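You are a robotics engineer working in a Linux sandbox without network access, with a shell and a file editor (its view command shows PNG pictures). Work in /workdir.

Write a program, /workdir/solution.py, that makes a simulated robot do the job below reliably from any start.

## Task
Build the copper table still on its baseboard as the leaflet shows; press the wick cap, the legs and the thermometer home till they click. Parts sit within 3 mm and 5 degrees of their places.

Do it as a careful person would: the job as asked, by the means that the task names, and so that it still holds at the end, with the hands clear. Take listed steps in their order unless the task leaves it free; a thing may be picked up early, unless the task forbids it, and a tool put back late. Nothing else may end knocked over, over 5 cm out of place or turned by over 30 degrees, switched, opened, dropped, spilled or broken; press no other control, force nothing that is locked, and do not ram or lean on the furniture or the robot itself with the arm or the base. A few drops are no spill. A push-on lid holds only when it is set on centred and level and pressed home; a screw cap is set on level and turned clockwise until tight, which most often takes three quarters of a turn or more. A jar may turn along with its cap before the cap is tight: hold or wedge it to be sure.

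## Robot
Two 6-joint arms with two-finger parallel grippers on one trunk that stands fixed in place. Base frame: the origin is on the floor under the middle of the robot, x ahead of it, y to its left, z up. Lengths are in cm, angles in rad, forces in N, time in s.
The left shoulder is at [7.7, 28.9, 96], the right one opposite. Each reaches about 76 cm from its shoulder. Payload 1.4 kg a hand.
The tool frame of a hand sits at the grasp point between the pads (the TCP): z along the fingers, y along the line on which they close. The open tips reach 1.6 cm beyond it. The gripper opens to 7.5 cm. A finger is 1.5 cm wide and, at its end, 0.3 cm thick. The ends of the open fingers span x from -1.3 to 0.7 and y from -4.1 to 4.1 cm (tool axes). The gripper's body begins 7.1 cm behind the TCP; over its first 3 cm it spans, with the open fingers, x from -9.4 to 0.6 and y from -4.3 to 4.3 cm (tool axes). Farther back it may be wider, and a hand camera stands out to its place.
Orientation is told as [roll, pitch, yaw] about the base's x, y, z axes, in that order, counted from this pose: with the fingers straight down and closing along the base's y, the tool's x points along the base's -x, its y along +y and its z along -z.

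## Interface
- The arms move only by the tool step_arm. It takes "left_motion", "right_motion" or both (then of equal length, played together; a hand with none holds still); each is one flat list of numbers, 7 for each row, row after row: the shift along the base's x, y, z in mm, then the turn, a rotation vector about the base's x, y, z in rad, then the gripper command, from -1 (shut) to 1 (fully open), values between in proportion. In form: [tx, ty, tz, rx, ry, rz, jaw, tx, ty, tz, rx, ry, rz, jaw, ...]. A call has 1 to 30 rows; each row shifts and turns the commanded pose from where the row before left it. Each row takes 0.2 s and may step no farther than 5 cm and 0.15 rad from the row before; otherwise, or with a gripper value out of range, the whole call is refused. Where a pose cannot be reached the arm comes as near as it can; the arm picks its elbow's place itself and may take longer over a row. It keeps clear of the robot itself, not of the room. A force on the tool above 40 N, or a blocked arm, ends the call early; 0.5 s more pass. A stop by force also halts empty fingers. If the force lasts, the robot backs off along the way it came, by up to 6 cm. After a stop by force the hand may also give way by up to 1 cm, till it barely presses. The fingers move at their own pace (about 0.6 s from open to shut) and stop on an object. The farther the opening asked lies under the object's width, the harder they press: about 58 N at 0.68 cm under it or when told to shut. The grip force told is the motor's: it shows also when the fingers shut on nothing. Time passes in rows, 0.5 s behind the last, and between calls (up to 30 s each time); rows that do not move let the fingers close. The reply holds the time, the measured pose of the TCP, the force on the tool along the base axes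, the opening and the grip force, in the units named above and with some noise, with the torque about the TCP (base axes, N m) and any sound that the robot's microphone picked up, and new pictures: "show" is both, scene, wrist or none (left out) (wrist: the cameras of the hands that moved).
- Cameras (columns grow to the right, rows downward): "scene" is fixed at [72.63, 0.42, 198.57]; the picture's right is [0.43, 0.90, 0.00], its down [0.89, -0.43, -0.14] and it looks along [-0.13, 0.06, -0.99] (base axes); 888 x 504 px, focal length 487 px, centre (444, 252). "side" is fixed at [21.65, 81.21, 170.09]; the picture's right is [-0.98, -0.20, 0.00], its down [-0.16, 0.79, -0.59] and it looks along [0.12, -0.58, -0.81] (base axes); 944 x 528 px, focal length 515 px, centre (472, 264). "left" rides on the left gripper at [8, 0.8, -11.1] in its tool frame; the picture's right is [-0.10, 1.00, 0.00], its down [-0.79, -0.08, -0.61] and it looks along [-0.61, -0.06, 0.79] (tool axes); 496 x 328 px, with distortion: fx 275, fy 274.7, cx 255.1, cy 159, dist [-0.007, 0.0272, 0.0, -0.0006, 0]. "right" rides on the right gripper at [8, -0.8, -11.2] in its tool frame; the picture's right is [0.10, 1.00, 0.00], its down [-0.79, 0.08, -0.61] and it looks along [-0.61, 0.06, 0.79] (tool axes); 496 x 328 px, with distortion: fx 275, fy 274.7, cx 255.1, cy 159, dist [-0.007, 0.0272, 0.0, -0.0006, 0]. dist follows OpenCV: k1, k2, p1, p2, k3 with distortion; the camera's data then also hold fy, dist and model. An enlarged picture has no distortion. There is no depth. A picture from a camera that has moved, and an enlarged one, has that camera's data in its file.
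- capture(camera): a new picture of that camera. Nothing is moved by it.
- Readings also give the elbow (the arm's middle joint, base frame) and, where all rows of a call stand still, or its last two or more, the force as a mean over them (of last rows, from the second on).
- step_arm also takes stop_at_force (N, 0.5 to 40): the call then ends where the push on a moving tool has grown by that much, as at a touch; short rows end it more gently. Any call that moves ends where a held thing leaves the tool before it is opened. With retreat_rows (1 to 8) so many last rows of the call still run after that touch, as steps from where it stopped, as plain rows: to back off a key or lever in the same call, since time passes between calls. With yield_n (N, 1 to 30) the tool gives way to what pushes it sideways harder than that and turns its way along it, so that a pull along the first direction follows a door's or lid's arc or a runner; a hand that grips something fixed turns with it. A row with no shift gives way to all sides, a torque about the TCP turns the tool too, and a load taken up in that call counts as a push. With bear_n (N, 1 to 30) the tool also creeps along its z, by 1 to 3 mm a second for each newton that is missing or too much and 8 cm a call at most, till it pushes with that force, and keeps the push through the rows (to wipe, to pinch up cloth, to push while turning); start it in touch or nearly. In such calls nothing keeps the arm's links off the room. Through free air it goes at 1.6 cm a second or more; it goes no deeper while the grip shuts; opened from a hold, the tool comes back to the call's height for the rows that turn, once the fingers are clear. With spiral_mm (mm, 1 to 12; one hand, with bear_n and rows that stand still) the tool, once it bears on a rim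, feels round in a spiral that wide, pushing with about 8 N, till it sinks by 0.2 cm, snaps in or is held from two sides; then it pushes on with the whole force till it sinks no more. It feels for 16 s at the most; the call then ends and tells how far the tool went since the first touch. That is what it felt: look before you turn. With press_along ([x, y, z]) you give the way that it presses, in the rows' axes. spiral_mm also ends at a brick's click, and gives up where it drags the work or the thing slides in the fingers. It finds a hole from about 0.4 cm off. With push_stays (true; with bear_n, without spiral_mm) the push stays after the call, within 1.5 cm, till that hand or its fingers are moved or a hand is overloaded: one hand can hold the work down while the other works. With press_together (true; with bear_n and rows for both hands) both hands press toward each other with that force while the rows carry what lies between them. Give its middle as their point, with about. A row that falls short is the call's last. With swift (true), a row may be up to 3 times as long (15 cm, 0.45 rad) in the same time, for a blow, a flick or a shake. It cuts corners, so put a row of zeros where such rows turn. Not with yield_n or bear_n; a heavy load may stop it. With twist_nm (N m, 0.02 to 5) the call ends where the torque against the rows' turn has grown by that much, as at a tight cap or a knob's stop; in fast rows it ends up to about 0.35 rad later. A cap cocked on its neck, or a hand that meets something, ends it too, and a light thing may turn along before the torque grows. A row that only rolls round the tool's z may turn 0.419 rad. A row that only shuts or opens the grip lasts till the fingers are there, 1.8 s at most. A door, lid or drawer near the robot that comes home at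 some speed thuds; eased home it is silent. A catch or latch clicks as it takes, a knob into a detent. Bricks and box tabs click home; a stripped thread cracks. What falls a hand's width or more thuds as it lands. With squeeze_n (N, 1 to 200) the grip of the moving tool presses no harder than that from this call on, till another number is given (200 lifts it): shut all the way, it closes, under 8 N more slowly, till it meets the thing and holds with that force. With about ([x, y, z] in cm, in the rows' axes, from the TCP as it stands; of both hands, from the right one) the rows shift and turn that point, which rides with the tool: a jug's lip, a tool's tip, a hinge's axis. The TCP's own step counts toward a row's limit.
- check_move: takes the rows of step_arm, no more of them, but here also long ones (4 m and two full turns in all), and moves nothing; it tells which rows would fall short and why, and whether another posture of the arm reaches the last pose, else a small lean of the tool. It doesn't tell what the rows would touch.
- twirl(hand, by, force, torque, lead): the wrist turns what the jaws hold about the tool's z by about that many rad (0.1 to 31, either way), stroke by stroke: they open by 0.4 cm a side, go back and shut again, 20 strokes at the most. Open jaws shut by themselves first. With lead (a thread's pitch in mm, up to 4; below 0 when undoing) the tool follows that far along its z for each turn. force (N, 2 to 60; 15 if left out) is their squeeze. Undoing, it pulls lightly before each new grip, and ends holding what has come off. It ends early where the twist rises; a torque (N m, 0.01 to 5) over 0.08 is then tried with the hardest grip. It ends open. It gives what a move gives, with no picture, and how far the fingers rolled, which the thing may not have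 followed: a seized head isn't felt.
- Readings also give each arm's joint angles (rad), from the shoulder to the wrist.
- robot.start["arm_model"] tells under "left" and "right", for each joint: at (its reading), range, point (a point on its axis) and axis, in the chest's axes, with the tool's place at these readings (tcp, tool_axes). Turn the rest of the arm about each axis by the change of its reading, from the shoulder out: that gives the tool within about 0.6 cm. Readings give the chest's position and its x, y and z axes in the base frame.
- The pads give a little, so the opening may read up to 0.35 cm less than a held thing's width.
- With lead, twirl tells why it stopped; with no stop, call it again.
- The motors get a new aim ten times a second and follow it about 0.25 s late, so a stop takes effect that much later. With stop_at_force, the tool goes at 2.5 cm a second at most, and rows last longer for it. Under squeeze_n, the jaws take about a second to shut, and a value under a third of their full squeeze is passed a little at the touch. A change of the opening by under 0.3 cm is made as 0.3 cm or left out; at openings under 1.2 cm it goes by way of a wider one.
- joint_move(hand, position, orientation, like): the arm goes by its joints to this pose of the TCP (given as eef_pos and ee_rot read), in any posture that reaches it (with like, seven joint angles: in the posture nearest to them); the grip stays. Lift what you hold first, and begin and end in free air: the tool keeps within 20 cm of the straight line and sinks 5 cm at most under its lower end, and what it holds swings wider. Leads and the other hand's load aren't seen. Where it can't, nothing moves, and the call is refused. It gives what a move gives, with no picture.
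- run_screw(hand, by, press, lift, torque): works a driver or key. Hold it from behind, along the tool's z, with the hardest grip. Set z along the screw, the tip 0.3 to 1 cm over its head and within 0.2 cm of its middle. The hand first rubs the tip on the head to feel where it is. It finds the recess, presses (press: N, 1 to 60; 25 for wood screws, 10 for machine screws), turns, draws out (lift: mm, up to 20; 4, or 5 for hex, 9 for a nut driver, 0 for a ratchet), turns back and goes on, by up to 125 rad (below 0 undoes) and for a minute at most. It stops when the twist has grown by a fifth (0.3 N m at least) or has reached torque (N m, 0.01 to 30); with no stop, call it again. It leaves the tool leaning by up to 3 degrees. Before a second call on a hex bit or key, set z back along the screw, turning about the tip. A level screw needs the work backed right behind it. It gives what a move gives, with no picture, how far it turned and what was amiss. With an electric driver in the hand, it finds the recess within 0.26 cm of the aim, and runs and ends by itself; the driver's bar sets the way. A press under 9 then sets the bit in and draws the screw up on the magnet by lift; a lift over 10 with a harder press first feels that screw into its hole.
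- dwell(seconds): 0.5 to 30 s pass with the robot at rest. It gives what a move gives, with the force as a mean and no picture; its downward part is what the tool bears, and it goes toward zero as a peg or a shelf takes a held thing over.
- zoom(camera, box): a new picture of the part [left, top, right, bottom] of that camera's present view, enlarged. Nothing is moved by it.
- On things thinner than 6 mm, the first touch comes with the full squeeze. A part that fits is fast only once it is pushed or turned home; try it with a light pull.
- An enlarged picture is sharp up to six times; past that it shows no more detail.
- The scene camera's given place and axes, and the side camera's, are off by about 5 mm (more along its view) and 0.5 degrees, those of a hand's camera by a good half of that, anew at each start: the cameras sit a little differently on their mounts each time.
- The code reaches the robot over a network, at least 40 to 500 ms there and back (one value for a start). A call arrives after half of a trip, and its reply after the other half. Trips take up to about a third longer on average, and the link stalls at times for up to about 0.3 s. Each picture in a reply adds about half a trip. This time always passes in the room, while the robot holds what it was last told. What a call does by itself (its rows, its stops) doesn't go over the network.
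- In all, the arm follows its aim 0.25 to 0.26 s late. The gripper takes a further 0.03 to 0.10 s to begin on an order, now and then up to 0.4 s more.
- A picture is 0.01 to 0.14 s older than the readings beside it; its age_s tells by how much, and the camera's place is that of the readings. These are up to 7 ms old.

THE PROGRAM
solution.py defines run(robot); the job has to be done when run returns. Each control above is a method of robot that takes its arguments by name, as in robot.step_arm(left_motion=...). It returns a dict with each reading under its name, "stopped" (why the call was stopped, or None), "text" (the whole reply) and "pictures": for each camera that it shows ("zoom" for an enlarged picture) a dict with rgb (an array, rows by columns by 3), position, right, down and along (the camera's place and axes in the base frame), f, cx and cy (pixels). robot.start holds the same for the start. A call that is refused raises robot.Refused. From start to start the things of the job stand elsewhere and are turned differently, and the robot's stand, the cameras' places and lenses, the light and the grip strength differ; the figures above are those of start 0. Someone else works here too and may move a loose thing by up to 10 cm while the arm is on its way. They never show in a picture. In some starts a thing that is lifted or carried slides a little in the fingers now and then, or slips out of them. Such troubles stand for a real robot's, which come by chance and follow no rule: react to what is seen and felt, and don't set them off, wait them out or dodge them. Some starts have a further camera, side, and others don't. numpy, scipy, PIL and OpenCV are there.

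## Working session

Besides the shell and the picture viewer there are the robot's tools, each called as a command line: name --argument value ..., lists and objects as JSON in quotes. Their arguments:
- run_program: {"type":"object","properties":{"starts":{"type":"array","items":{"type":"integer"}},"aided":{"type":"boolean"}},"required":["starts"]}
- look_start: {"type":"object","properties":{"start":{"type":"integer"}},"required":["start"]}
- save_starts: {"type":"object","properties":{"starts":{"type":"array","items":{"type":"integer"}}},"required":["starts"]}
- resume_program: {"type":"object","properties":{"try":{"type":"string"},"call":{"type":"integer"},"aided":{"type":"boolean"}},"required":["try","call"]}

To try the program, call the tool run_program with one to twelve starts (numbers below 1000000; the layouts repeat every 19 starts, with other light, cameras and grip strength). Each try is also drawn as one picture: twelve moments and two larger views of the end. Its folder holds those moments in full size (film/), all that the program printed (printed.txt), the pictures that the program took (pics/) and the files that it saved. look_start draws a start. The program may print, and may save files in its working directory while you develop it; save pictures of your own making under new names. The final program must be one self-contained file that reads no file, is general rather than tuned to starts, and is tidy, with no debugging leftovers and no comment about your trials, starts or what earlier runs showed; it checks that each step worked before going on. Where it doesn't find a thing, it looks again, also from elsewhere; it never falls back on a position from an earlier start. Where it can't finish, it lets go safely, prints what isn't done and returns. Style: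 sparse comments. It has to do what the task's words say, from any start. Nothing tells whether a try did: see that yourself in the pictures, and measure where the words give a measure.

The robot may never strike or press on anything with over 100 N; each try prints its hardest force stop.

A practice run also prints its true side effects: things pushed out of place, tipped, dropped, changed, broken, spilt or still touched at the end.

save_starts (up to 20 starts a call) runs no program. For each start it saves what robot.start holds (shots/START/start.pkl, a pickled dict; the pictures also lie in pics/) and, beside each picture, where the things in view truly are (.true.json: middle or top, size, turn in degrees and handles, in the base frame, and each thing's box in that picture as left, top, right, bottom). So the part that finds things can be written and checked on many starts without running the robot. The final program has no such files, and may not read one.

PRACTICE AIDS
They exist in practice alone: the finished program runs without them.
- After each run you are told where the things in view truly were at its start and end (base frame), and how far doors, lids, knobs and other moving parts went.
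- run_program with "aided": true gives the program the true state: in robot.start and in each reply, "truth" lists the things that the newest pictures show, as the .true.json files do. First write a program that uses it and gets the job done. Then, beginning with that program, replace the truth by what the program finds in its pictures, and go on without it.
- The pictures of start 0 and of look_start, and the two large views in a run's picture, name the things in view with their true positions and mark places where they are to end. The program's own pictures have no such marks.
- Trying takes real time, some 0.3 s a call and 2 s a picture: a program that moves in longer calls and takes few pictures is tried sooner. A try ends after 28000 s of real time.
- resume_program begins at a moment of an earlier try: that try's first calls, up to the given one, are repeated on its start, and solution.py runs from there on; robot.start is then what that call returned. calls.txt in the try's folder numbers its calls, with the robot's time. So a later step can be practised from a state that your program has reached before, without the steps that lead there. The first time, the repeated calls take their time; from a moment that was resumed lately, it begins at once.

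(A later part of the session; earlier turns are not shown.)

run_program --starts '[29,30,31,32,33,34,35,36,37]' --aided true

```text
start 29: the program ran to its end; ended at 27 s after 29 calls; force stops 0; side effects: none; picture: runs/012_start29/film.png
truly, at the start (base frame, cm): still baseboard middle [42.0, 9.9, 78.4], turned -89.0 degrees; spirit burner middle [24.9, 19.7, 75.8], turned -83.0 degrees; stand ring middle [54.3, 42.0, 75.9], turned -102.0 degrees; copper boiler middle [37.9, 56.6, 78.4], turned -165.0 degrees; herb sieve middle [37.6, 37.1, 76.8], turned 92.0 degrees; onion head middle [30.3, -15.8, 78.9], turned -3.0 degrees; receiving glass middle [55.3, -3.1, 76.3], turned 8.0 degrees; copper cooler middle [26.1, 4.1, 77.9], turned -51.0 degrees; copper coil middle [44.3, -25.0, 76.7], turned -75.0 degrees; wick cap middle [27.6, 26.3, 75.3], turned 157.0 degrees; stand leg middle [50.5, -12.5, 79.6], turned -88.0 degrees; stand leg middle [50.6, -16.0, 79.6], turned -88.0 degrees; stand leg middle [50.7, -19.5, 79.6], turned -88.0 degrees; dial thermometer middle [59.6, -20.3, 75.8], turned -96.0 degrees; drilled parts block middle [50.8, -21.7, 75.1], turned -88.0 degrees; ring rest middle [54.3, 42.0, 74.9], turned -122.0 degrees
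truly, at the end (base frame, cm): still baseboard middle [42.0, 9.9, 78.4], turned -89.0 degrees; spirit burner middle [24.9, 19.7, 75.8], turned -83.0 degrees; stand ring middle [54.3, 42.0, 75.9], turned -102.0 degrees; copper boiler middle [37.9, 56.6, 78.4], turned -165.0 degrees; herb sieve middle [37.6, 37.1, 76.8], turned 92.0 degrees; onion head middle [30.3, -15.8, 78.9], turned -3.0 degrees; receiving glass middle [55.3, -3.1, 76.3], turned 8.0 degrees; copper cooler middle [26.1, 4.1, 77.9], turned -51.0 degrees; copper coil middle [44.3, -25.0, 76.7], turned -75.0 degrees; wick cap middle [27.6, 26.3, 75.3], turned 157.0 degrees; stand leg middle [50.5, -12.5, 79.6], turned -88.0 degrees; stand leg middle [50.6, -16.0, 79.6], turned -88.0 degrees; stand leg middle [50.7, -19.5, 79.6], turned -88.0 degrees; dial thermometer middle [59.6, -20.3, 75.8], turned -96.0 degrees
(324, 496, 3) 445.5 256.2 225.2

start 30: the program ran to its end; ended at 31 s after 29 calls; force stops 0; side effects: none; picture: runs/012_start30/film.png
truly, at the start (base frame, cm): still baseboard middle [50.1, 0.9, 78.4], turned -95.0 degrees; spirit burner middle [36.4, 10.0, 75.8], turned -4.0 degrees; stand ring middle [50.8, 27.8, 75.9], turned -76.0 degrees; copper boiler middle [34.0, 30.2, 78.4], turned 144.0 degrees; herb sieve middle [58.5, 43.8, 76.8], turned -73.0 degrees; onion head middle [43.8, -26.1, 78.9], turned -85.0 degrees; receiving glass middle [34.2, -8.7, 76.3], turned 128.0 degrees; copper cooler middle [32.8, -27.0, 77.9], turned -180.0 degrees; copper coil middle [41.5, -34.6, 76.6], turned -143.0 degrees; wick cap middle [36.7, 0.6, 75.3], turned 129.0 degrees; stand leg middle [54.1, -22.9, 79.6], turned -89.0 degrees; stand leg middle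 [54.1, -26.4, 79.6], turned -89.0 degrees; stand leg middle [54.2, -29.9, 79.6], turned -89.0 degrees; dial thermometer middle [74.8, -34.7, 75.8], turned -147.0 degrees; drilled parts block middle [54.2, -32.1, 75.1], turned -89.0 degrees; ring rest middle [50.8, 27.8, 74.9], turned -96.0 degrees
truly, at the end (base frame, cm): still baseboard middle [50.1, 0.9, 78.4], turned -95.0 degrees; spirit burner middle [36.4, 10.0, 75.8], turned -4.0 degrees; stand ring middle [50.8, 27.8, 75.9], turned -76.0 degrees; copper boiler middle [34.0, 30.2, 78.4], turned 144.0 degrees; herb sieve middle [58.5, 43.8, 76.8], turned -73.0 degrees; onion head middle [43.8, -26.1, 78.9], turned -85.0 degrees; receiving glass middle [34.2, -8.7, 76.3], turned 128.0 degrees; copper cooler middle [32.8, -27.0, 77.9], turned -180.0 degrees; copper coil middle [41.5, -34.6, 76.6], turned -143.0 degrees; wick cap middle [36.7, 0.6, 75.3], turned 129.0 degrees; stand leg middle [54.1, -22.9, 79.6], turned -89.0 degrees; stand leg middle [54.1, -26.4, 79.6], turned -89.0 degrees; stand leg middle [54.2, -29.9, 79.6], turned -89.0 degrees; dial thermometer middle [74.8, -34.7, 75.8], turned -147.0 degrees
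(324, 496, 3) 445.5 256.2 225.2

start 31: the program ran to its end; ended at 26 s after 27 calls; force stops 0; side effects: none; picture: runs/012_start31/film.png
truly, at the start (base frame, cm): still baseboard middle [48.8, -3.3, 78.4], turned -147.0 degrees; spirit burner middle [43.8, 17.5, 75.8], turned -88.0 degrees; stand ring middle [54.1, 33.5, 75.9], turned -79.0 degrees; copper boiler middle [32.4, 29.6, 78.4], turned -93.0 degrees; herb sieve middle [38.3, 41.8, 76.8], turned -7.0 degrees; onion head middle [39.8, -36.8, 78.9], turned 95.0 degrees; receiving glass middle [25.9, -11.2, 76.3], turned -137.0 degrees; copper cooler middle [26.3, -32.8, 77.9], turned -30.0 degrees; copper coil middle [72.6, -51.5, 76.6], turned 104.0 degrees; wick cap middle [27.3, 8.9, 75.3], turned -7.0 degrees; stand leg middle [54.5, -22.5, 79.6], turned -90.0 degrees; stand leg middle [54.5, -26.0, 79.6], turned -90.0 degrees; stand leg middle [54.5, -29.5, 79.6], turned -90.0 degrees; dial thermometer middle [62.3, -32.3, 75.8], turned -65.0 degrees; ring rest middle [54.1, 33.5, 74.9], turned -99.0 degrees; drilled parts block middle [54.5, -31.7, 75.1], turned -90.0 degrees
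truly, at the end (base frame, cm): still baseboard middle [48.8, -3.3, 78.4], turned -147.0 degrees; spirit burner middle [43.8, 17.5, 75.8], turned -88.0 degrees; stand ring middle [54.1, 33.5, 75.9], turned -79.0 degrees; copper boiler middle [32.4, 29.6, 78.4], turned -93.0 degrees; herb sieve middle [38.3, 41.8, 76.8], turned -7.0 degrees; onion head middle [39.8, -36.8, 78.9], turned 95.0 degrees; receiving glass middle [25.9, -11.2, 76.3], turned -137.0 degrees; copper cooler middle [26.3, -32.8, 77.9], turned -30.0 degrees; copper coil middle [72.6, -51.5, 76.6], turned 104.0 degrees; wick cap middle [27.3, 8.9, 75.3], turned -7.0 degrees; stand leg middle [54.5, -22.5, 79.6], turned -90.0 degrees; stand leg middle [54.5, -26.0, 79.6], turned -90.0 degrees; stand leg middle [54.5, -29.5, 79.6], turned -90.0 degrees; dial thermometer middle [62.3, -32.3, 75.8], turned -65.0 degrees
(324, 496, 3) 445.5 256.2 225.2

start 32: the program ran to its end; ended at 39 s after 28 calls; force stops 0; side effects: none; picture: runs/012_start32/film.png
truly, at the start (base frame, cm): still baseboard middle [50.0, 11.6, 78.4], turned 83.0 degrees; spirit burner middle [65.3, 12.0, 75.8], turned -98.0 degrees; stand ring middle [63.4, 38.6, 75.9], turned -93.0 degrees; copper boiler middle [45.3, 42.2, 78.4], turned -116.0 degrees; herb sieve middle [47.0, 57.0, 76.8], turned -47.0 degrees; onion head middle [47.7, -16.8, 78.9], turned -88.0 degrees; receiving glass middle [50.8, -34.9, 76.3], turned -125.0 degrees; copper cooler middle [38.5, -24.2, 77.9], turned 97.0 degrees; copper coil middle [65.0, -20.0, 76.6], turned -14.0 degrees; wick cap middle [37.9, -11.5, 75.3], turned 124.0 degrees; stand leg middle [59.1, -9.9, 79.6], turned -90.0 degrees; stand leg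 middle [59.1, -13.4, 79.6], turned -90.0 degrees; stand leg middle [59.2, -16.9, 79.6], turned -90.0 degrees; dial thermometer middle [64.7, 1.3, 75.8], turned -50.0 degrees; drilled parts block middle [59.2, -19.1, 75.1], turned -90.0 degrees; ring rest middle [63.4, 38.6, 74.9], turned -113.0 degrees
truly, at the end (base frame, cm): still baseboard middle [50.0, 11.6, 78.4], turned 83.0 degrees; spirit burner middle [65.3, 12.0, 75.8], turned -98.0 degrees; stand ring middle [63.4, 38.6, 75.9], turned -93.0 degrees; copper boiler middle [45.3, 42.2, 78.4], turned -116.0 degrees; herb sieve middle [47.0, 57.0, 76.8], turned -47.0 degrees; onion head middle [47.7, -16.8, 78.9], turned -88.0 degrees; receiving glass middle [50.8, -34.9, 76.3], turned -125.0 degrees; copper cooler middle [38.5, -24.2, 77.9], turned 97.0 degrees; copper coil middle [65.0, -20.0, 76.6], turned -14.0 degrees; wick cap middle [37.9, -11.5, 75.3], turned 124.0 degrees; stand leg middle [59.1, -9.9, 79.6], turned -90.0 degrees; stand leg middle [59.1, -13.4, 79.6], turned -90.0 degrees; stand leg middle [59.2, -16.9, 79.6], turned -90.0 degrees; dial thermometer middle [64.7, 1.3, 75.8], turned -50.0 degrees
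(324, 496, 3) 445.5 256.2 225.2

start 33: the program ran to its end; ended at 28 s after 28 calls; force stops 0; side effects: none; picture: runs/012_start33/film.png
truly, at the start (base frame, cm): still baseboard middle [38.8, -3.6, 78.4], turned -83.0 degrees; spirit burner middle [22.9, -7.7, 75.8], turned -112.0 degrees; stand ring middle [56.6, 22.2, 75.9], turned -95.0 degrees; copper boiler middle [34.9, 25.1, 78.4], turned 82.0 degrees; herb sieve middle [28.7, 41.2, 76.8], turned 120.0 degrees; onion head middle [39.7, -33.4, 78.9], turned -86.0 degrees; receiving glass middle [31.3, -27.2, 76.3], turned 98.0 degrees; copper cooler middle [26.3, -39.9, 77.9], turned -144.0 degrees; copper coil middle [47.4, -46.8, 76.7], turned -74.0 degrees; wick cap middle [54.2, -15.1, 75.3], turned 118.0 degrees; stand leg middle [52.6, -25.8, 79.6], turned -89.0 degrees; stand leg middle [52.7, -29.3, 79.6], turned -89.0 degrees; stand leg middle [52.8, -32.8, 79.6], turned -89.0 degrees; dial thermometer middle [23.4, -20.4, 75.8], turned -123.0 degrees; drilled parts block middle [52.8, -35.1, 75.1], turned -89.0 degrees; ring rest middle [56.6, 22.2, 74.9], turned -115.0 degrees
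truly, at the end (base frame, cm): still baseboard middle [38.8, -3.6, 78.4], turned -83.0 degrees; spirit burner middle [22.9, -7.7, 75.8], turned -112.0 degrees; stand ring middle [56.6, 22.2, 75.9], turned -95.0 degrees; copper boiler middle [34.9, 25.1, 78.4], turned 82.0 degrees; herb sieve middle [28.7, 41.2, 76.8], turned 120.0 degrees; onion head middle [39.7, -33.4, 78.9], turned -86.0 degrees; receiving glass middle [31.3, -27.2, 76.3], turned 98.0 degrees; copper cooler middle [26.3, -39.9, 77.9], turned -144.0 degrees; copper coil middle [47.4, -46.8, 76.7], turned -74.0 degrees; wick cap middle [54.2, -15.1, 75.3], turned 118.0 degrees; stand leg middle [52.6, -25.8, 79.6], turned -89.0 degrees; stand leg middle [52.7, -29.3, 79.6], turned -89.0 degrees; stand leg middle [52.8, -32.8, 79.6], turned -89.0 degrees; dial thermometer middle [23.4, -20.4, 75.8], turned -123.0 degrees
(324, 496, 3) 445.5 256.2 225.2

start 34: the program ran to its end; ended at 37 s after 29 calls; force stops 0; side effects: none; picture: runs/012_start34/film.png
truly, at the start (base frame, cm): still baseboard middle [44.3, -4.3, 78.4], turned -98.0 degrees; spirit burner middle [28.3, -1.5, 75.8], turned 100.0 degrees; stand ring middle [42.8, 29.1, 75.9], turned -89.0 degrees; copper boiler middle [25.8, 32.2, 78.4], turned -48.0 degrees; herb sieve middle [44.5, 45.6, 76.8], turned 50.0 degrees; onion head middle [29.4, -41.0, 78.9], turned -176.0 degrees; receiving glass middle [44.0, -33.4, 76.3], turned -162.0 degrees; copper cooler middle [25.8, -22.1, 77.9], turned 35.0 degrees; copper coil middle [65.0, -58.6, 76.6], turned 105.0 degrees; wick cap middle [53.6, 16.4, 75.3], turned 129.0 degrees; stand leg middle [53.5, -30.9, 79.6], turned -90.0 degrees; stand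 leg middle [53.5, -34.4, 79.6], turned -90.0 degrees; stand leg middle [53.5, -37.9, 79.6], turned -90.0 degrees; dial thermometer middle [57.6, -30.0, 75.8], turned -92.0 degrees; ring rest middle [42.8, 29.1, 74.9], turned -109.0 degrees; drilled parts block middle [53.5, -40.1, 75.1], turned -90.0 degrees
truly, at the end (base frame, cm): still baseboard middle [44.3, -4.3, 78.4], turned -98.0 degrees; spirit burner middle [28.3, -1.5, 75.8], turned 100.0 degrees; stand ring middle [42.8, 29.1, 75.9], turned -89.0 degrees; copper boiler middle [25.8, 32.2, 78.4], turned -48.0 degrees; herb sieve middle [44.5, 45.6, 76.8], turned 50.0 degrees; onion head middle [29.4, -41.0, 78.9], turned -176.0 degrees; receiving glass middle [44.0, -33.4, 76.3], turned -162.0 degrees; copper cooler middle [25.8, -22.1, 77.9], turned 35.0 degrees; copper coil middle [65.0, -58.6, 76.6], turned 105.0 degrees; wick cap middle [53.6, 16.4, 75.3], turned 129.0 degrees; stand leg middle [53.5, -30.9, 79.6], turned -90.0 degrees; stand leg middle [53.5, -34.4, 79.6], turned -90.0 degrees; stand leg middle [53.5, -37.9, 79.6], turned -90.0 degrees; dial thermometer middle [57.6, -30.0, 75.8], turned -92.0 degrees
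(324, 496, 3) 445.5 256.2 225.2

start 35: the program ran to its end; ended at 27 s after 27 calls; force stops 0; side effects: none; picture: runs/012_start35/film.png
truly, at the start (base frame, cm): still baseboard middle [43.0, 10.0, 78.4], turned -90.0 degrees; spirit burner middle [26.7, 13.6, 75.8], turned -103.0 degrees; stand ring middle [54.0, 38.7, 75.9], turned -86.0 degrees; copper boiler middle [27.6, 30.6, 78.4], turned -80.0 degrees; herb sieve middle [60.4, 23.4, 76.8], turned -95.0 degrees; onion head middle [43.6, -22.0, 78.9], turned -86.0 degrees; receiving glass middle [22.9, -0.7, 76.3], turned 128.0 degrees; copper cooler middle [29.3, -15.0, 77.9], turned -26.0 degrees; copper coil middle [37.9, -30.6, 76.6], turned -41.0 degrees; wick cap middle [29.6, -3.2, 75.3], turned -180.0 degrees; stand leg middle [53.5, -14.3, 79.6], turned -92.0 degrees; stand leg middle [53.4, -17.8, 79.6], turned -92.0 degrees; stand leg middle [53.2, -21.3, 79.6], turned -92.0 degrees; dial thermometer middle [57.3, -5.9, 75.8], turned 125.0 degrees; ring rest middle [54.0, 38.7, 74.9], turned -106.0 degrees; drilled parts block middle [53.1, -23.5, 75.1], turned -92.0 degrees
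truly, at the end (base frame, cm): still baseboard middle [43.0, 10.0, 78.4], turned -90.0 degrees; spirit burner middle [26.7, 13.6, 75.8], turned -103.0 degrees; stand ring middle [54.0, 38.7, 75.9], turned -86.0 degrees; copper boiler middle [27.6, 30.6, 78.4], turned -80.0 degrees; herb sieve middle [60.4, 23.4, 76.8], turned -95.0 degrees; onion head middle [43.6, -22.0, 78.9], turned -86.0 degrees; receiving glass middle [22.9, -0.7, 76.3], turned 128.0 degrees; copper cooler middle [29.3, -15.0, 77.9], turned -26.0 degrees; copper coil middle [37.9, -30.6, 76.6], turned -41.0 degrees; wick cap middle [29.6, -3.2, 75.3], turned -180.0 degrees; stand leg middle [53.5, -14.3, 79.6], turned -92.0 degrees; stand leg middle [53.4, -17.8, 79.6], turned -92.0 degrees; stand leg middle [53.2, -21.3, 79.6], turned -92.0 degrees; dial thermometer middle [57.3, -5.9, 75.8], turned 125.0 degrees
(324, 496, 3) 445.5 256.2 225.2

start 36: the program ran to its end; ended at 35 s after 29 calls; force stops 0; side effects: none; picture: runs/012_start36/film.png
truly, at the start (base frame, cm): still baseboard middle [53.8, 6.6, 78.4], turned -84.0 degrees; spirit burner middle [38.0, 14.7, 75.8], turned -56.0 degrees; stand ring middle [64.0, 36.4, 75.9], turned -85.0 degrees; copper boiler middle [43.0, 34.0, 78.4], turned 70.0 degrees; herb sieve middle [31.8, 37.7, 76.8], turned 141.0 degrees; onion head middle [38.8, -8.5, 78.9], turned -86.0 degrees; receiving glass middle [30.8, -11.5, 76.3], turned -77.0 degrees; copper cooler middle [38.2, -24.9, 77.9], turned 156.0 degrees; copper coil middle [71.6, 6.5, 76.6], turned -165.0 degrees; wick cap middle [29.8, 4.9, 75.3], turned -2.0 degrees; stand leg middle [57.4, -16.1, 79.6], turned -108.0 degrees; stand leg middle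 [56.3, -19.4, 79.6], turned -108.0 degrees; stand leg middle [55.2, -22.7, 79.6], turned -108.0 degrees; dial thermometer middle [61.0, -18.4, 76.2], turned -65.0 degrees; drilled parts block middle [54.5, -24.9, 75.1], turned -108.0 degrees
truly, at the end (base frame, cm): still baseboard middle [53.8, 6.6, 78.4], turned -84.0 degrees; spirit burner middle [38.0, 14.7, 75.8], turned -56.0 degrees; stand ring middle [64.0, 36.4, 75.9], turned -85.0 degrees; copper boiler middle [43.0, 34.0, 78.4], turned 70.0 degrees; herb sieve middle [31.8, 37.7, 76.8], turned 141.0 degrees; onion head middle [38.8, -8.5, 78.9], turned -86.0 degrees; receiving glass middle [30.8, -11.5, 76.3], turned -77.0 degrees; copper cooler middle [38.2, -24.9, 77.9], turned 156.0 degrees; copper coil middle [71.6, 6.5, 76.6], turned -165.0 degrees; wick cap middle [29.8, 4.9, 75.3], turned -2.0 degrees; stand leg middle [57.4, -16.1, 79.6], turned -108.0 degrees; stand leg middle [56.3, -19.4, 79.6], turned -108.0 degrees; stand leg middle [55.2, -22.7, 79.6], turned -108.0 degrees; dial thermometer middle [61.0, -18.4, 76.2], turned -65.0 degrees
(324, 496, 3) 445.5 256.2 225.2

start 37: the program ran to its end; ended at 31 s after 30 calls; force stops 0; side effects: none; picture: runs/012_start37/film.png
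truly, at the start (base frame, cm): still baseboard middle [48.0, 0.0, 78.4], turned -90.0 degrees; spirit burner middle [62.0, 13.9, 75.8], turned 125.0 degrees; stand ring middle [54.2, 30.9, 75.9], turned -63.0 degrees; copper boiler middle [36.1, 27.9, 78.4], turned 125.0 degrees; herb sieve middle [49.3, 45.1, 76.8], turned 138.0 degrees; onion head middle [36.7, -30.6, 78.9], turned -74.0 degrees; receiving glass middle [32.0, -7.4, 76.3], turned 148.0 degrees; copper cooler middle [30.7, 3.8, 77.9], turned 143.0 degrees; copper coil middle [66.7, -6.7, 76.6], turned -174.0 degrees; wick cap middle [27.5, 12.6, 75.3], turned -78.0 degrees; stand leg middle [56.0, -23.8, 79.6], turned -73.0 degrees; stand leg middle [57.0, -27.2, 79.6], turned -73.0 degrees; stand leg middle [58.0, -30.5, 79.6], turned -73.0 degrees; dial thermometer middle [63.0, 3.4, 75.8], turned 45.0 degrees; drilled parts block middle [58.6, -32.7, 75.1], turned -73.0 degrees; ring rest middle [54.2, 30.9, 74.9], turned -83.0 degrees
truly, at the end (base frame, cm): still baseboard middle [48.0, 0.0, 78.4], turned -90.0 degrees; spirit burner middle [62.0, 13.9, 75.8], turned 125.0 degrees; stand ring middle [54.2, 30.9, 75.9], turned -63.0 degrees; copper boiler middle [36.1, 27.9, 78.4], turned 125.0 degrees; herb sieve middle [49.3, 45.1, 76.8], turned 138.0 degrees; onion head middle [36.7, -30.6, 78.9], turned -74.0 degrees; receiving glass middle [32.0, -7.4, 76.3], turned 148.0 degrees; copper cooler middle [30.7, 3.8, 77.9], turned 143.0 degrees; copper coil middle [66.7, -6.7, 76.6], turned -174.0 degrees; wick cap middle [27.5, 12.6, 75.3], turned -78.0 degrees; stand leg middle [56.0, -23.8, 79.6], turned -73.0 degrees; stand leg middle [57.0, -27.2, 79.6], turned -73.0 degrees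; stand leg middle [58.0, -30.5, 79.6], turned -73.0 degrees; dial thermometer middle [63.0, 3.4, 75.8], turned 45.0 degrees
(324, 496, 3) 445.5 256.2 225.2
```

```bash
cd /workdir; ls; ls src dev; wc -l src/*; cat src/a_math.py src/b_shapes.py
```

```text
dev
look.py
pics
rect.py
runs
shots
solution.py
src
start0
starts.txt
dev:
__pycache__
cal_obs.pkl
calib16.py
coil-1.pkl
coil1.pkl
coil_fit.py
coilp.pkl
e0.py
e1.py
finger_fit.py
lib.py
mont.py
parts_fit.py
plot.py
shapefit.py
side.py
t.py
t2.py

src:
a_math.py
b_shapes.py
c_parts.py
d_view.py
e_kin.py
f_arm.py
   75 src/a_math.py
  163 src/b_shapes.py
   64 src/c_parts.py
  177 src/d_view.py
   62 src/e_kin.py
   66 src/f_arm.py
  607 total
import itertools

import cv2
import numpy as np
from scipy.spatial import ConvexHull, cKDTree
from scipy.spatial.transform import Rotation

cv2.setNumThreads(1)
DEG = np.pi / 180
EX, EY, EZ = np.eye(3)
norm = np.linalg.norm


# ---------------------------------------------------------------- rigid motions (cm, rad)

def unit(v):
    v = np.asarray(v, float)
    return v / (norm(v, axis=-1, keepdims=True) + 1e-12)


def rot(v):
    return Rotation.from_rotvec(v).as_matrix()


def rotvec(R):
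    return Rotation.from_matrix(R).as_rotvec()


def pose(p=(0, 0, 0), R=np.eye(3)):
    p, R = np.asarray(p, float), np.asarray(R, float)
    T = np.zeros(np.broadcast_shapes(p.shape[:-1], R.shape[:-2]) + (4, 4))
    T[..., :3, :3], T[..., :3, 3], T[..., 3, 3] = R, p, 1
    return T


def spin(angle):
    return pose(R=rot(np.multiply.outer(angle, EZ)))


def inv(T):
    R = np.swapaxes(T[..., :3, :3], -1, -2)
    return pose(-(R @ T[..., :3, 3:])[..., 0], R)


def apply(T, P):
    return np.asarray(P) @ np.swapaxes(T[..., :3, :3], -1, -2) + (T[:3, 3] if T.ndim == 2 else T[..., None, :3, 3])


def shifted(T, d):
    return pose(T[..., :3, 3] + d, T[..., :3, :3])


def nudged(T, d):
    return pose(T[:3, 3] + d[:3], rot(d[3:]) @ T[:3, :3])


def gap(A, B):
    """The shift and turn that take pose A to pose B."""
    return np.concatenate([B[..., :3, 3] - A[..., :3, 3],
                           rotvec(B[..., :3, :3] @ np.swapaxes(A[..., :3, :3], -1, -2))], -1)


def swing(a, b):
    """The shortest turn from direction a to direction b."""
    c = np.cross(a, b)
    return unit(c) * np.arctan2(norm(c), a @ b)


def wrap(a, period=2 * np.pi):
    return (a + period / 2) % period - period / 2


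def heading(v):
    return np.arctan2(v[..., 1], v[..., 0])


# ---------------------------------------------------------------- solids: their outlines and what they hide

class Lathe:
    """A turned solid. Its (r, z) profile runs anticlockwise; `skip` lists corners that show no edge."""

    def __init__(self, profile, at=(0, 0), skip=(), lines=(), clear=False, notch=0.0):
        self.rz, self.at = np.array(profile, float), np.array([*at, 0.0])
        self.skip, self.lines, self.clear, self.notch = skip, lines, clear, notch
        self.d = np.roll(self.rz, -1, 0) - self.rz
        self.n = unit(self.d[:, ::-1] * [1, -1])

    def edges(self, eye, step):
        eye = eye - self.at
        rho, side = np.hypot(*eye[:2]), heading(eye)
        P, D = [], []

        def circle(r, z, keep):
            k = max(10, int(6.3 * r / step))
            a = (np.arange(k) + 0.5) * 2 * np.pi / k
            a = a[keep(rho * np.cos(a - side) - r, eye[2] - z) & (np.abs(wrap(a)) >= self.notch)]
            P.append(np.c_[r * np.cos(a), r * np.sin(a), np.full(len(a), z)])
            D.append(np.c_[-np.sin(a), np.cos(a), 0 * a])

        for i, ((r, z), d, n) in enumerate(zip(self.rz, self.d, self.n)):
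            m = self.n[i - 1]
            if r > 0 and i not in self.skip:
                join = np.logical_or if n @ m < 0.75 else np.logical_xor
                circle(r, z, lambda u, w: join(n[0] * u + n[1] * w > 0, m[0] * u + m[1] * w > 0) | self.clear)
            if n[0] > 1e-3 and r + d[0] / 2 > 0:
                c = (r - n[1] * (eye[2] - z) / n[0]) / (rho + 1e-9)
                k = int(norm(d) / step + 0.6)
                if abs(c) < 1 and k:
                    s = self.rz[i] + np.outer((np.arange(k) + 0.5) / k, d)
                    for a in (side + np.arccos(c), side - np.arccos(c)):
                        frame = np.array([[np.cos(a), np.sin(a), 0], EZ])
                        P.append(s @ frame)
                        D.append(np.tile(unit(d) @ frame, (k, 1)))
        for r, z in self.lines:
            circle(r, z, lambda u, w: (u > 0) | self.clear)
        return np.concatenate(P) + self.at, np.concatenate(D)

    def hides(self, P, eye):
        if self.clear:
            return np.zeros(len(P), bool)
        V, P = unit(eye - P), P - self.at
        (r, z), (dr, dz) = self.rz.T, self.d.T
        dz = np.where(np.abs(dz) < 1e-3, 1e-3, dz)
        u, w = r + (P[:, 2:] - z) * dr / dz, V[:, 2:] * dr / dz
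        a = (V[:, :2] ** 2).sum(1)[:, None] - w * w
        b = (V[:, :2] * P[:, :2]).sum(1)[:, None] - u * w
        disc = b * b - a * ((P[:, :2] ** 2).sum(1)[:, None] - u * u)
        hit = False
        for sign in (-1, 1):
            t = (sign * np.sqrt(np.abs(disc)) - b) / (a + 1e-12)
            s = (P[:, 2:] + t * V[:, 2:] - z) / dz
            hit = hit | (disc > 1e-9) & (t > 0.04) & (s >= 0) & (s <= 1) & (r + dr / 2 > 0)
        return hit.any(1)

    def surface(self, step):
        out = []
        for p, d, n in zip(self.rz, self.d, self.n):
            k = int(norm(d) / step) + 1
            for r, z in p + np.outer((np.arange(k) + 0.5) / k, d):
                a = np.linspace(0, 2 * np.pi, int(6.3 * r / step) + 3, endpoint=False) + z
                if r > 0:
                    out.append(np.c_[r * np.cos(a), r * np.sin(a), 0 * a + z])
        return np.concatenate(out) + self.at


class Tube:
    def __init__(self, path, radius):
        self.p, self.r = np.array(path, float)[:-1], radius
        self.d = np.diff(path, axis=0)

    def axis(self, step):
        run = np.r_[0, np.cumsum(norm(self.d, axis=1))]
        s = np.arange(step / 2, run[-1], step)
        i = np.searchsorted(run, s) - 1
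        D = unit(self.d[i])
        return self.p[i] + D * (s - run[i])[:, None], D

    def edges(self, eye, step):
        P, D = self.axis(step)
        side = np.cross(D, unit(eye - P))
        ok = norm(side, axis=1) > 0.45
        P, D, side = P[ok], D[ok], unit(side[ok]) * self.r
        return np.r_[P + side, P - side], np.r_[D, D]

    def hides(self, P, eye):
        V = unit(eye - P)
        vd, dd = V @ self.d.T, (self.d ** 2).sum(1)
        vw = V @ self.p.T - (V * P).sum(1)[:, None]
        dw = (self.p * self.d).sum(1) - P @ self.d.T
        s = np.clip((vd * vw - dw) / (dd - vd * vd + 1e-9), 0, 1)
        t = vw + s * vd
        ww = (self.p ** 2).sum(1) - 2 * P @ self.p.T + (P ** 2).sum(1)[:, None]
        return ((ww + 2 * s * dw + s * s * dd - t * t < (0.93 * self.r) ** 2) & (t > 0)).any(1)

    def surface(self, step):
        P = self.axis(step)[0]
        return np.concatenate([P + self.r * v for v in (EX, -EX, EY, -EY, EZ, -EZ)])


class Hull:
    """A convex solid; only the listed pairs of corners count as edges."""

    def __init__(self, corners, pairs=()):
        self.v, self.pairs = np.array(corners, float), pairs
        self.planes = np.unique(ConvexHull(self.v).equations.round(5), axis=0)

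    def along(self, pairs, step):
        P, D = [np.zeros((0, 3))], [np.zeros((0, 3))]
        for i, j in pairs:
            d = self.v[j] - self.v[i]
            k = int(norm(d) / step) + 1
            P.append(self.v[i] + np.outer((np.arange(k) + 0.5) / k, d))
            D.append(np.tile(unit(d), (k, 1)))
        return np.concatenate(P), np.concatenate(D)

    def edges(self, eye, step):
        return self.along(self.pairs, step)

    def hides(self, P, eye):
        rate = (eye - P) @ self.planes[:, :3].T
        t = -(P @ self.planes[:, :3].T + self.planes[:, 3] + 0.01) / np.where(np.abs(rate) < 1e-9, 1e-9, rate)
        return np.where(rate < 0, t, 0).max(1) < np.where(rate >= 0, t, 1).min(1)

    def surface(self, step):
        P = self.along(itertools.combinations(range(len(self.v)), 2), step)[0]
        return P[np.unique((P / step).round(), axis=0, return_index=True)[1]]


def box(lo, hi, edged=True):
    pairs = [(i, i + b) for i in range(8) for b in (1, 2, 4) if not i & b]
    return Hull(list(itertools.product(*zip(lo, hi))), pairs if edged else ())


def hoop(inner, outer, low, high, at=(0, 0), **more):
    return Lathe([(inner, low), (outer, low), (outer, high), (inner, high)], at, **more)


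class Shape:
    def __init__(self, *solids):
        self.solids = solids
        self.points = np.concatenate([s.surface(0.7) for s in solids])
        self.centre = (self.points.min(0) + self.points.max(0)) / 2
        self.radius = norm(self.points - self.centre, axis=1).max() + 0.3

    def hides(self, T, P, eye):
        P, eye = apply(inv(T), P), apply(inv(T), eye)
        near = norm(np.cross(self.centre - P, unit(eye - P)), axis=1) < self.radius
        out = np.zeros(len(P), bool)
        if near.any():
            out[near] = np.any([s.hides(P[near], eye) for s in self.solids], 0)
        return out

    def edges(self, T, eye, step):
        P, D = map(np.concatenate, zip(*(s.edges(apply(inv(T), eye), step) for s in self.solids)))
        P, D = apply(T, P), D @ T[:3, :3].T
        seen = ~self.hides(T, P, eye)
        return P[seen], D[seen]
```

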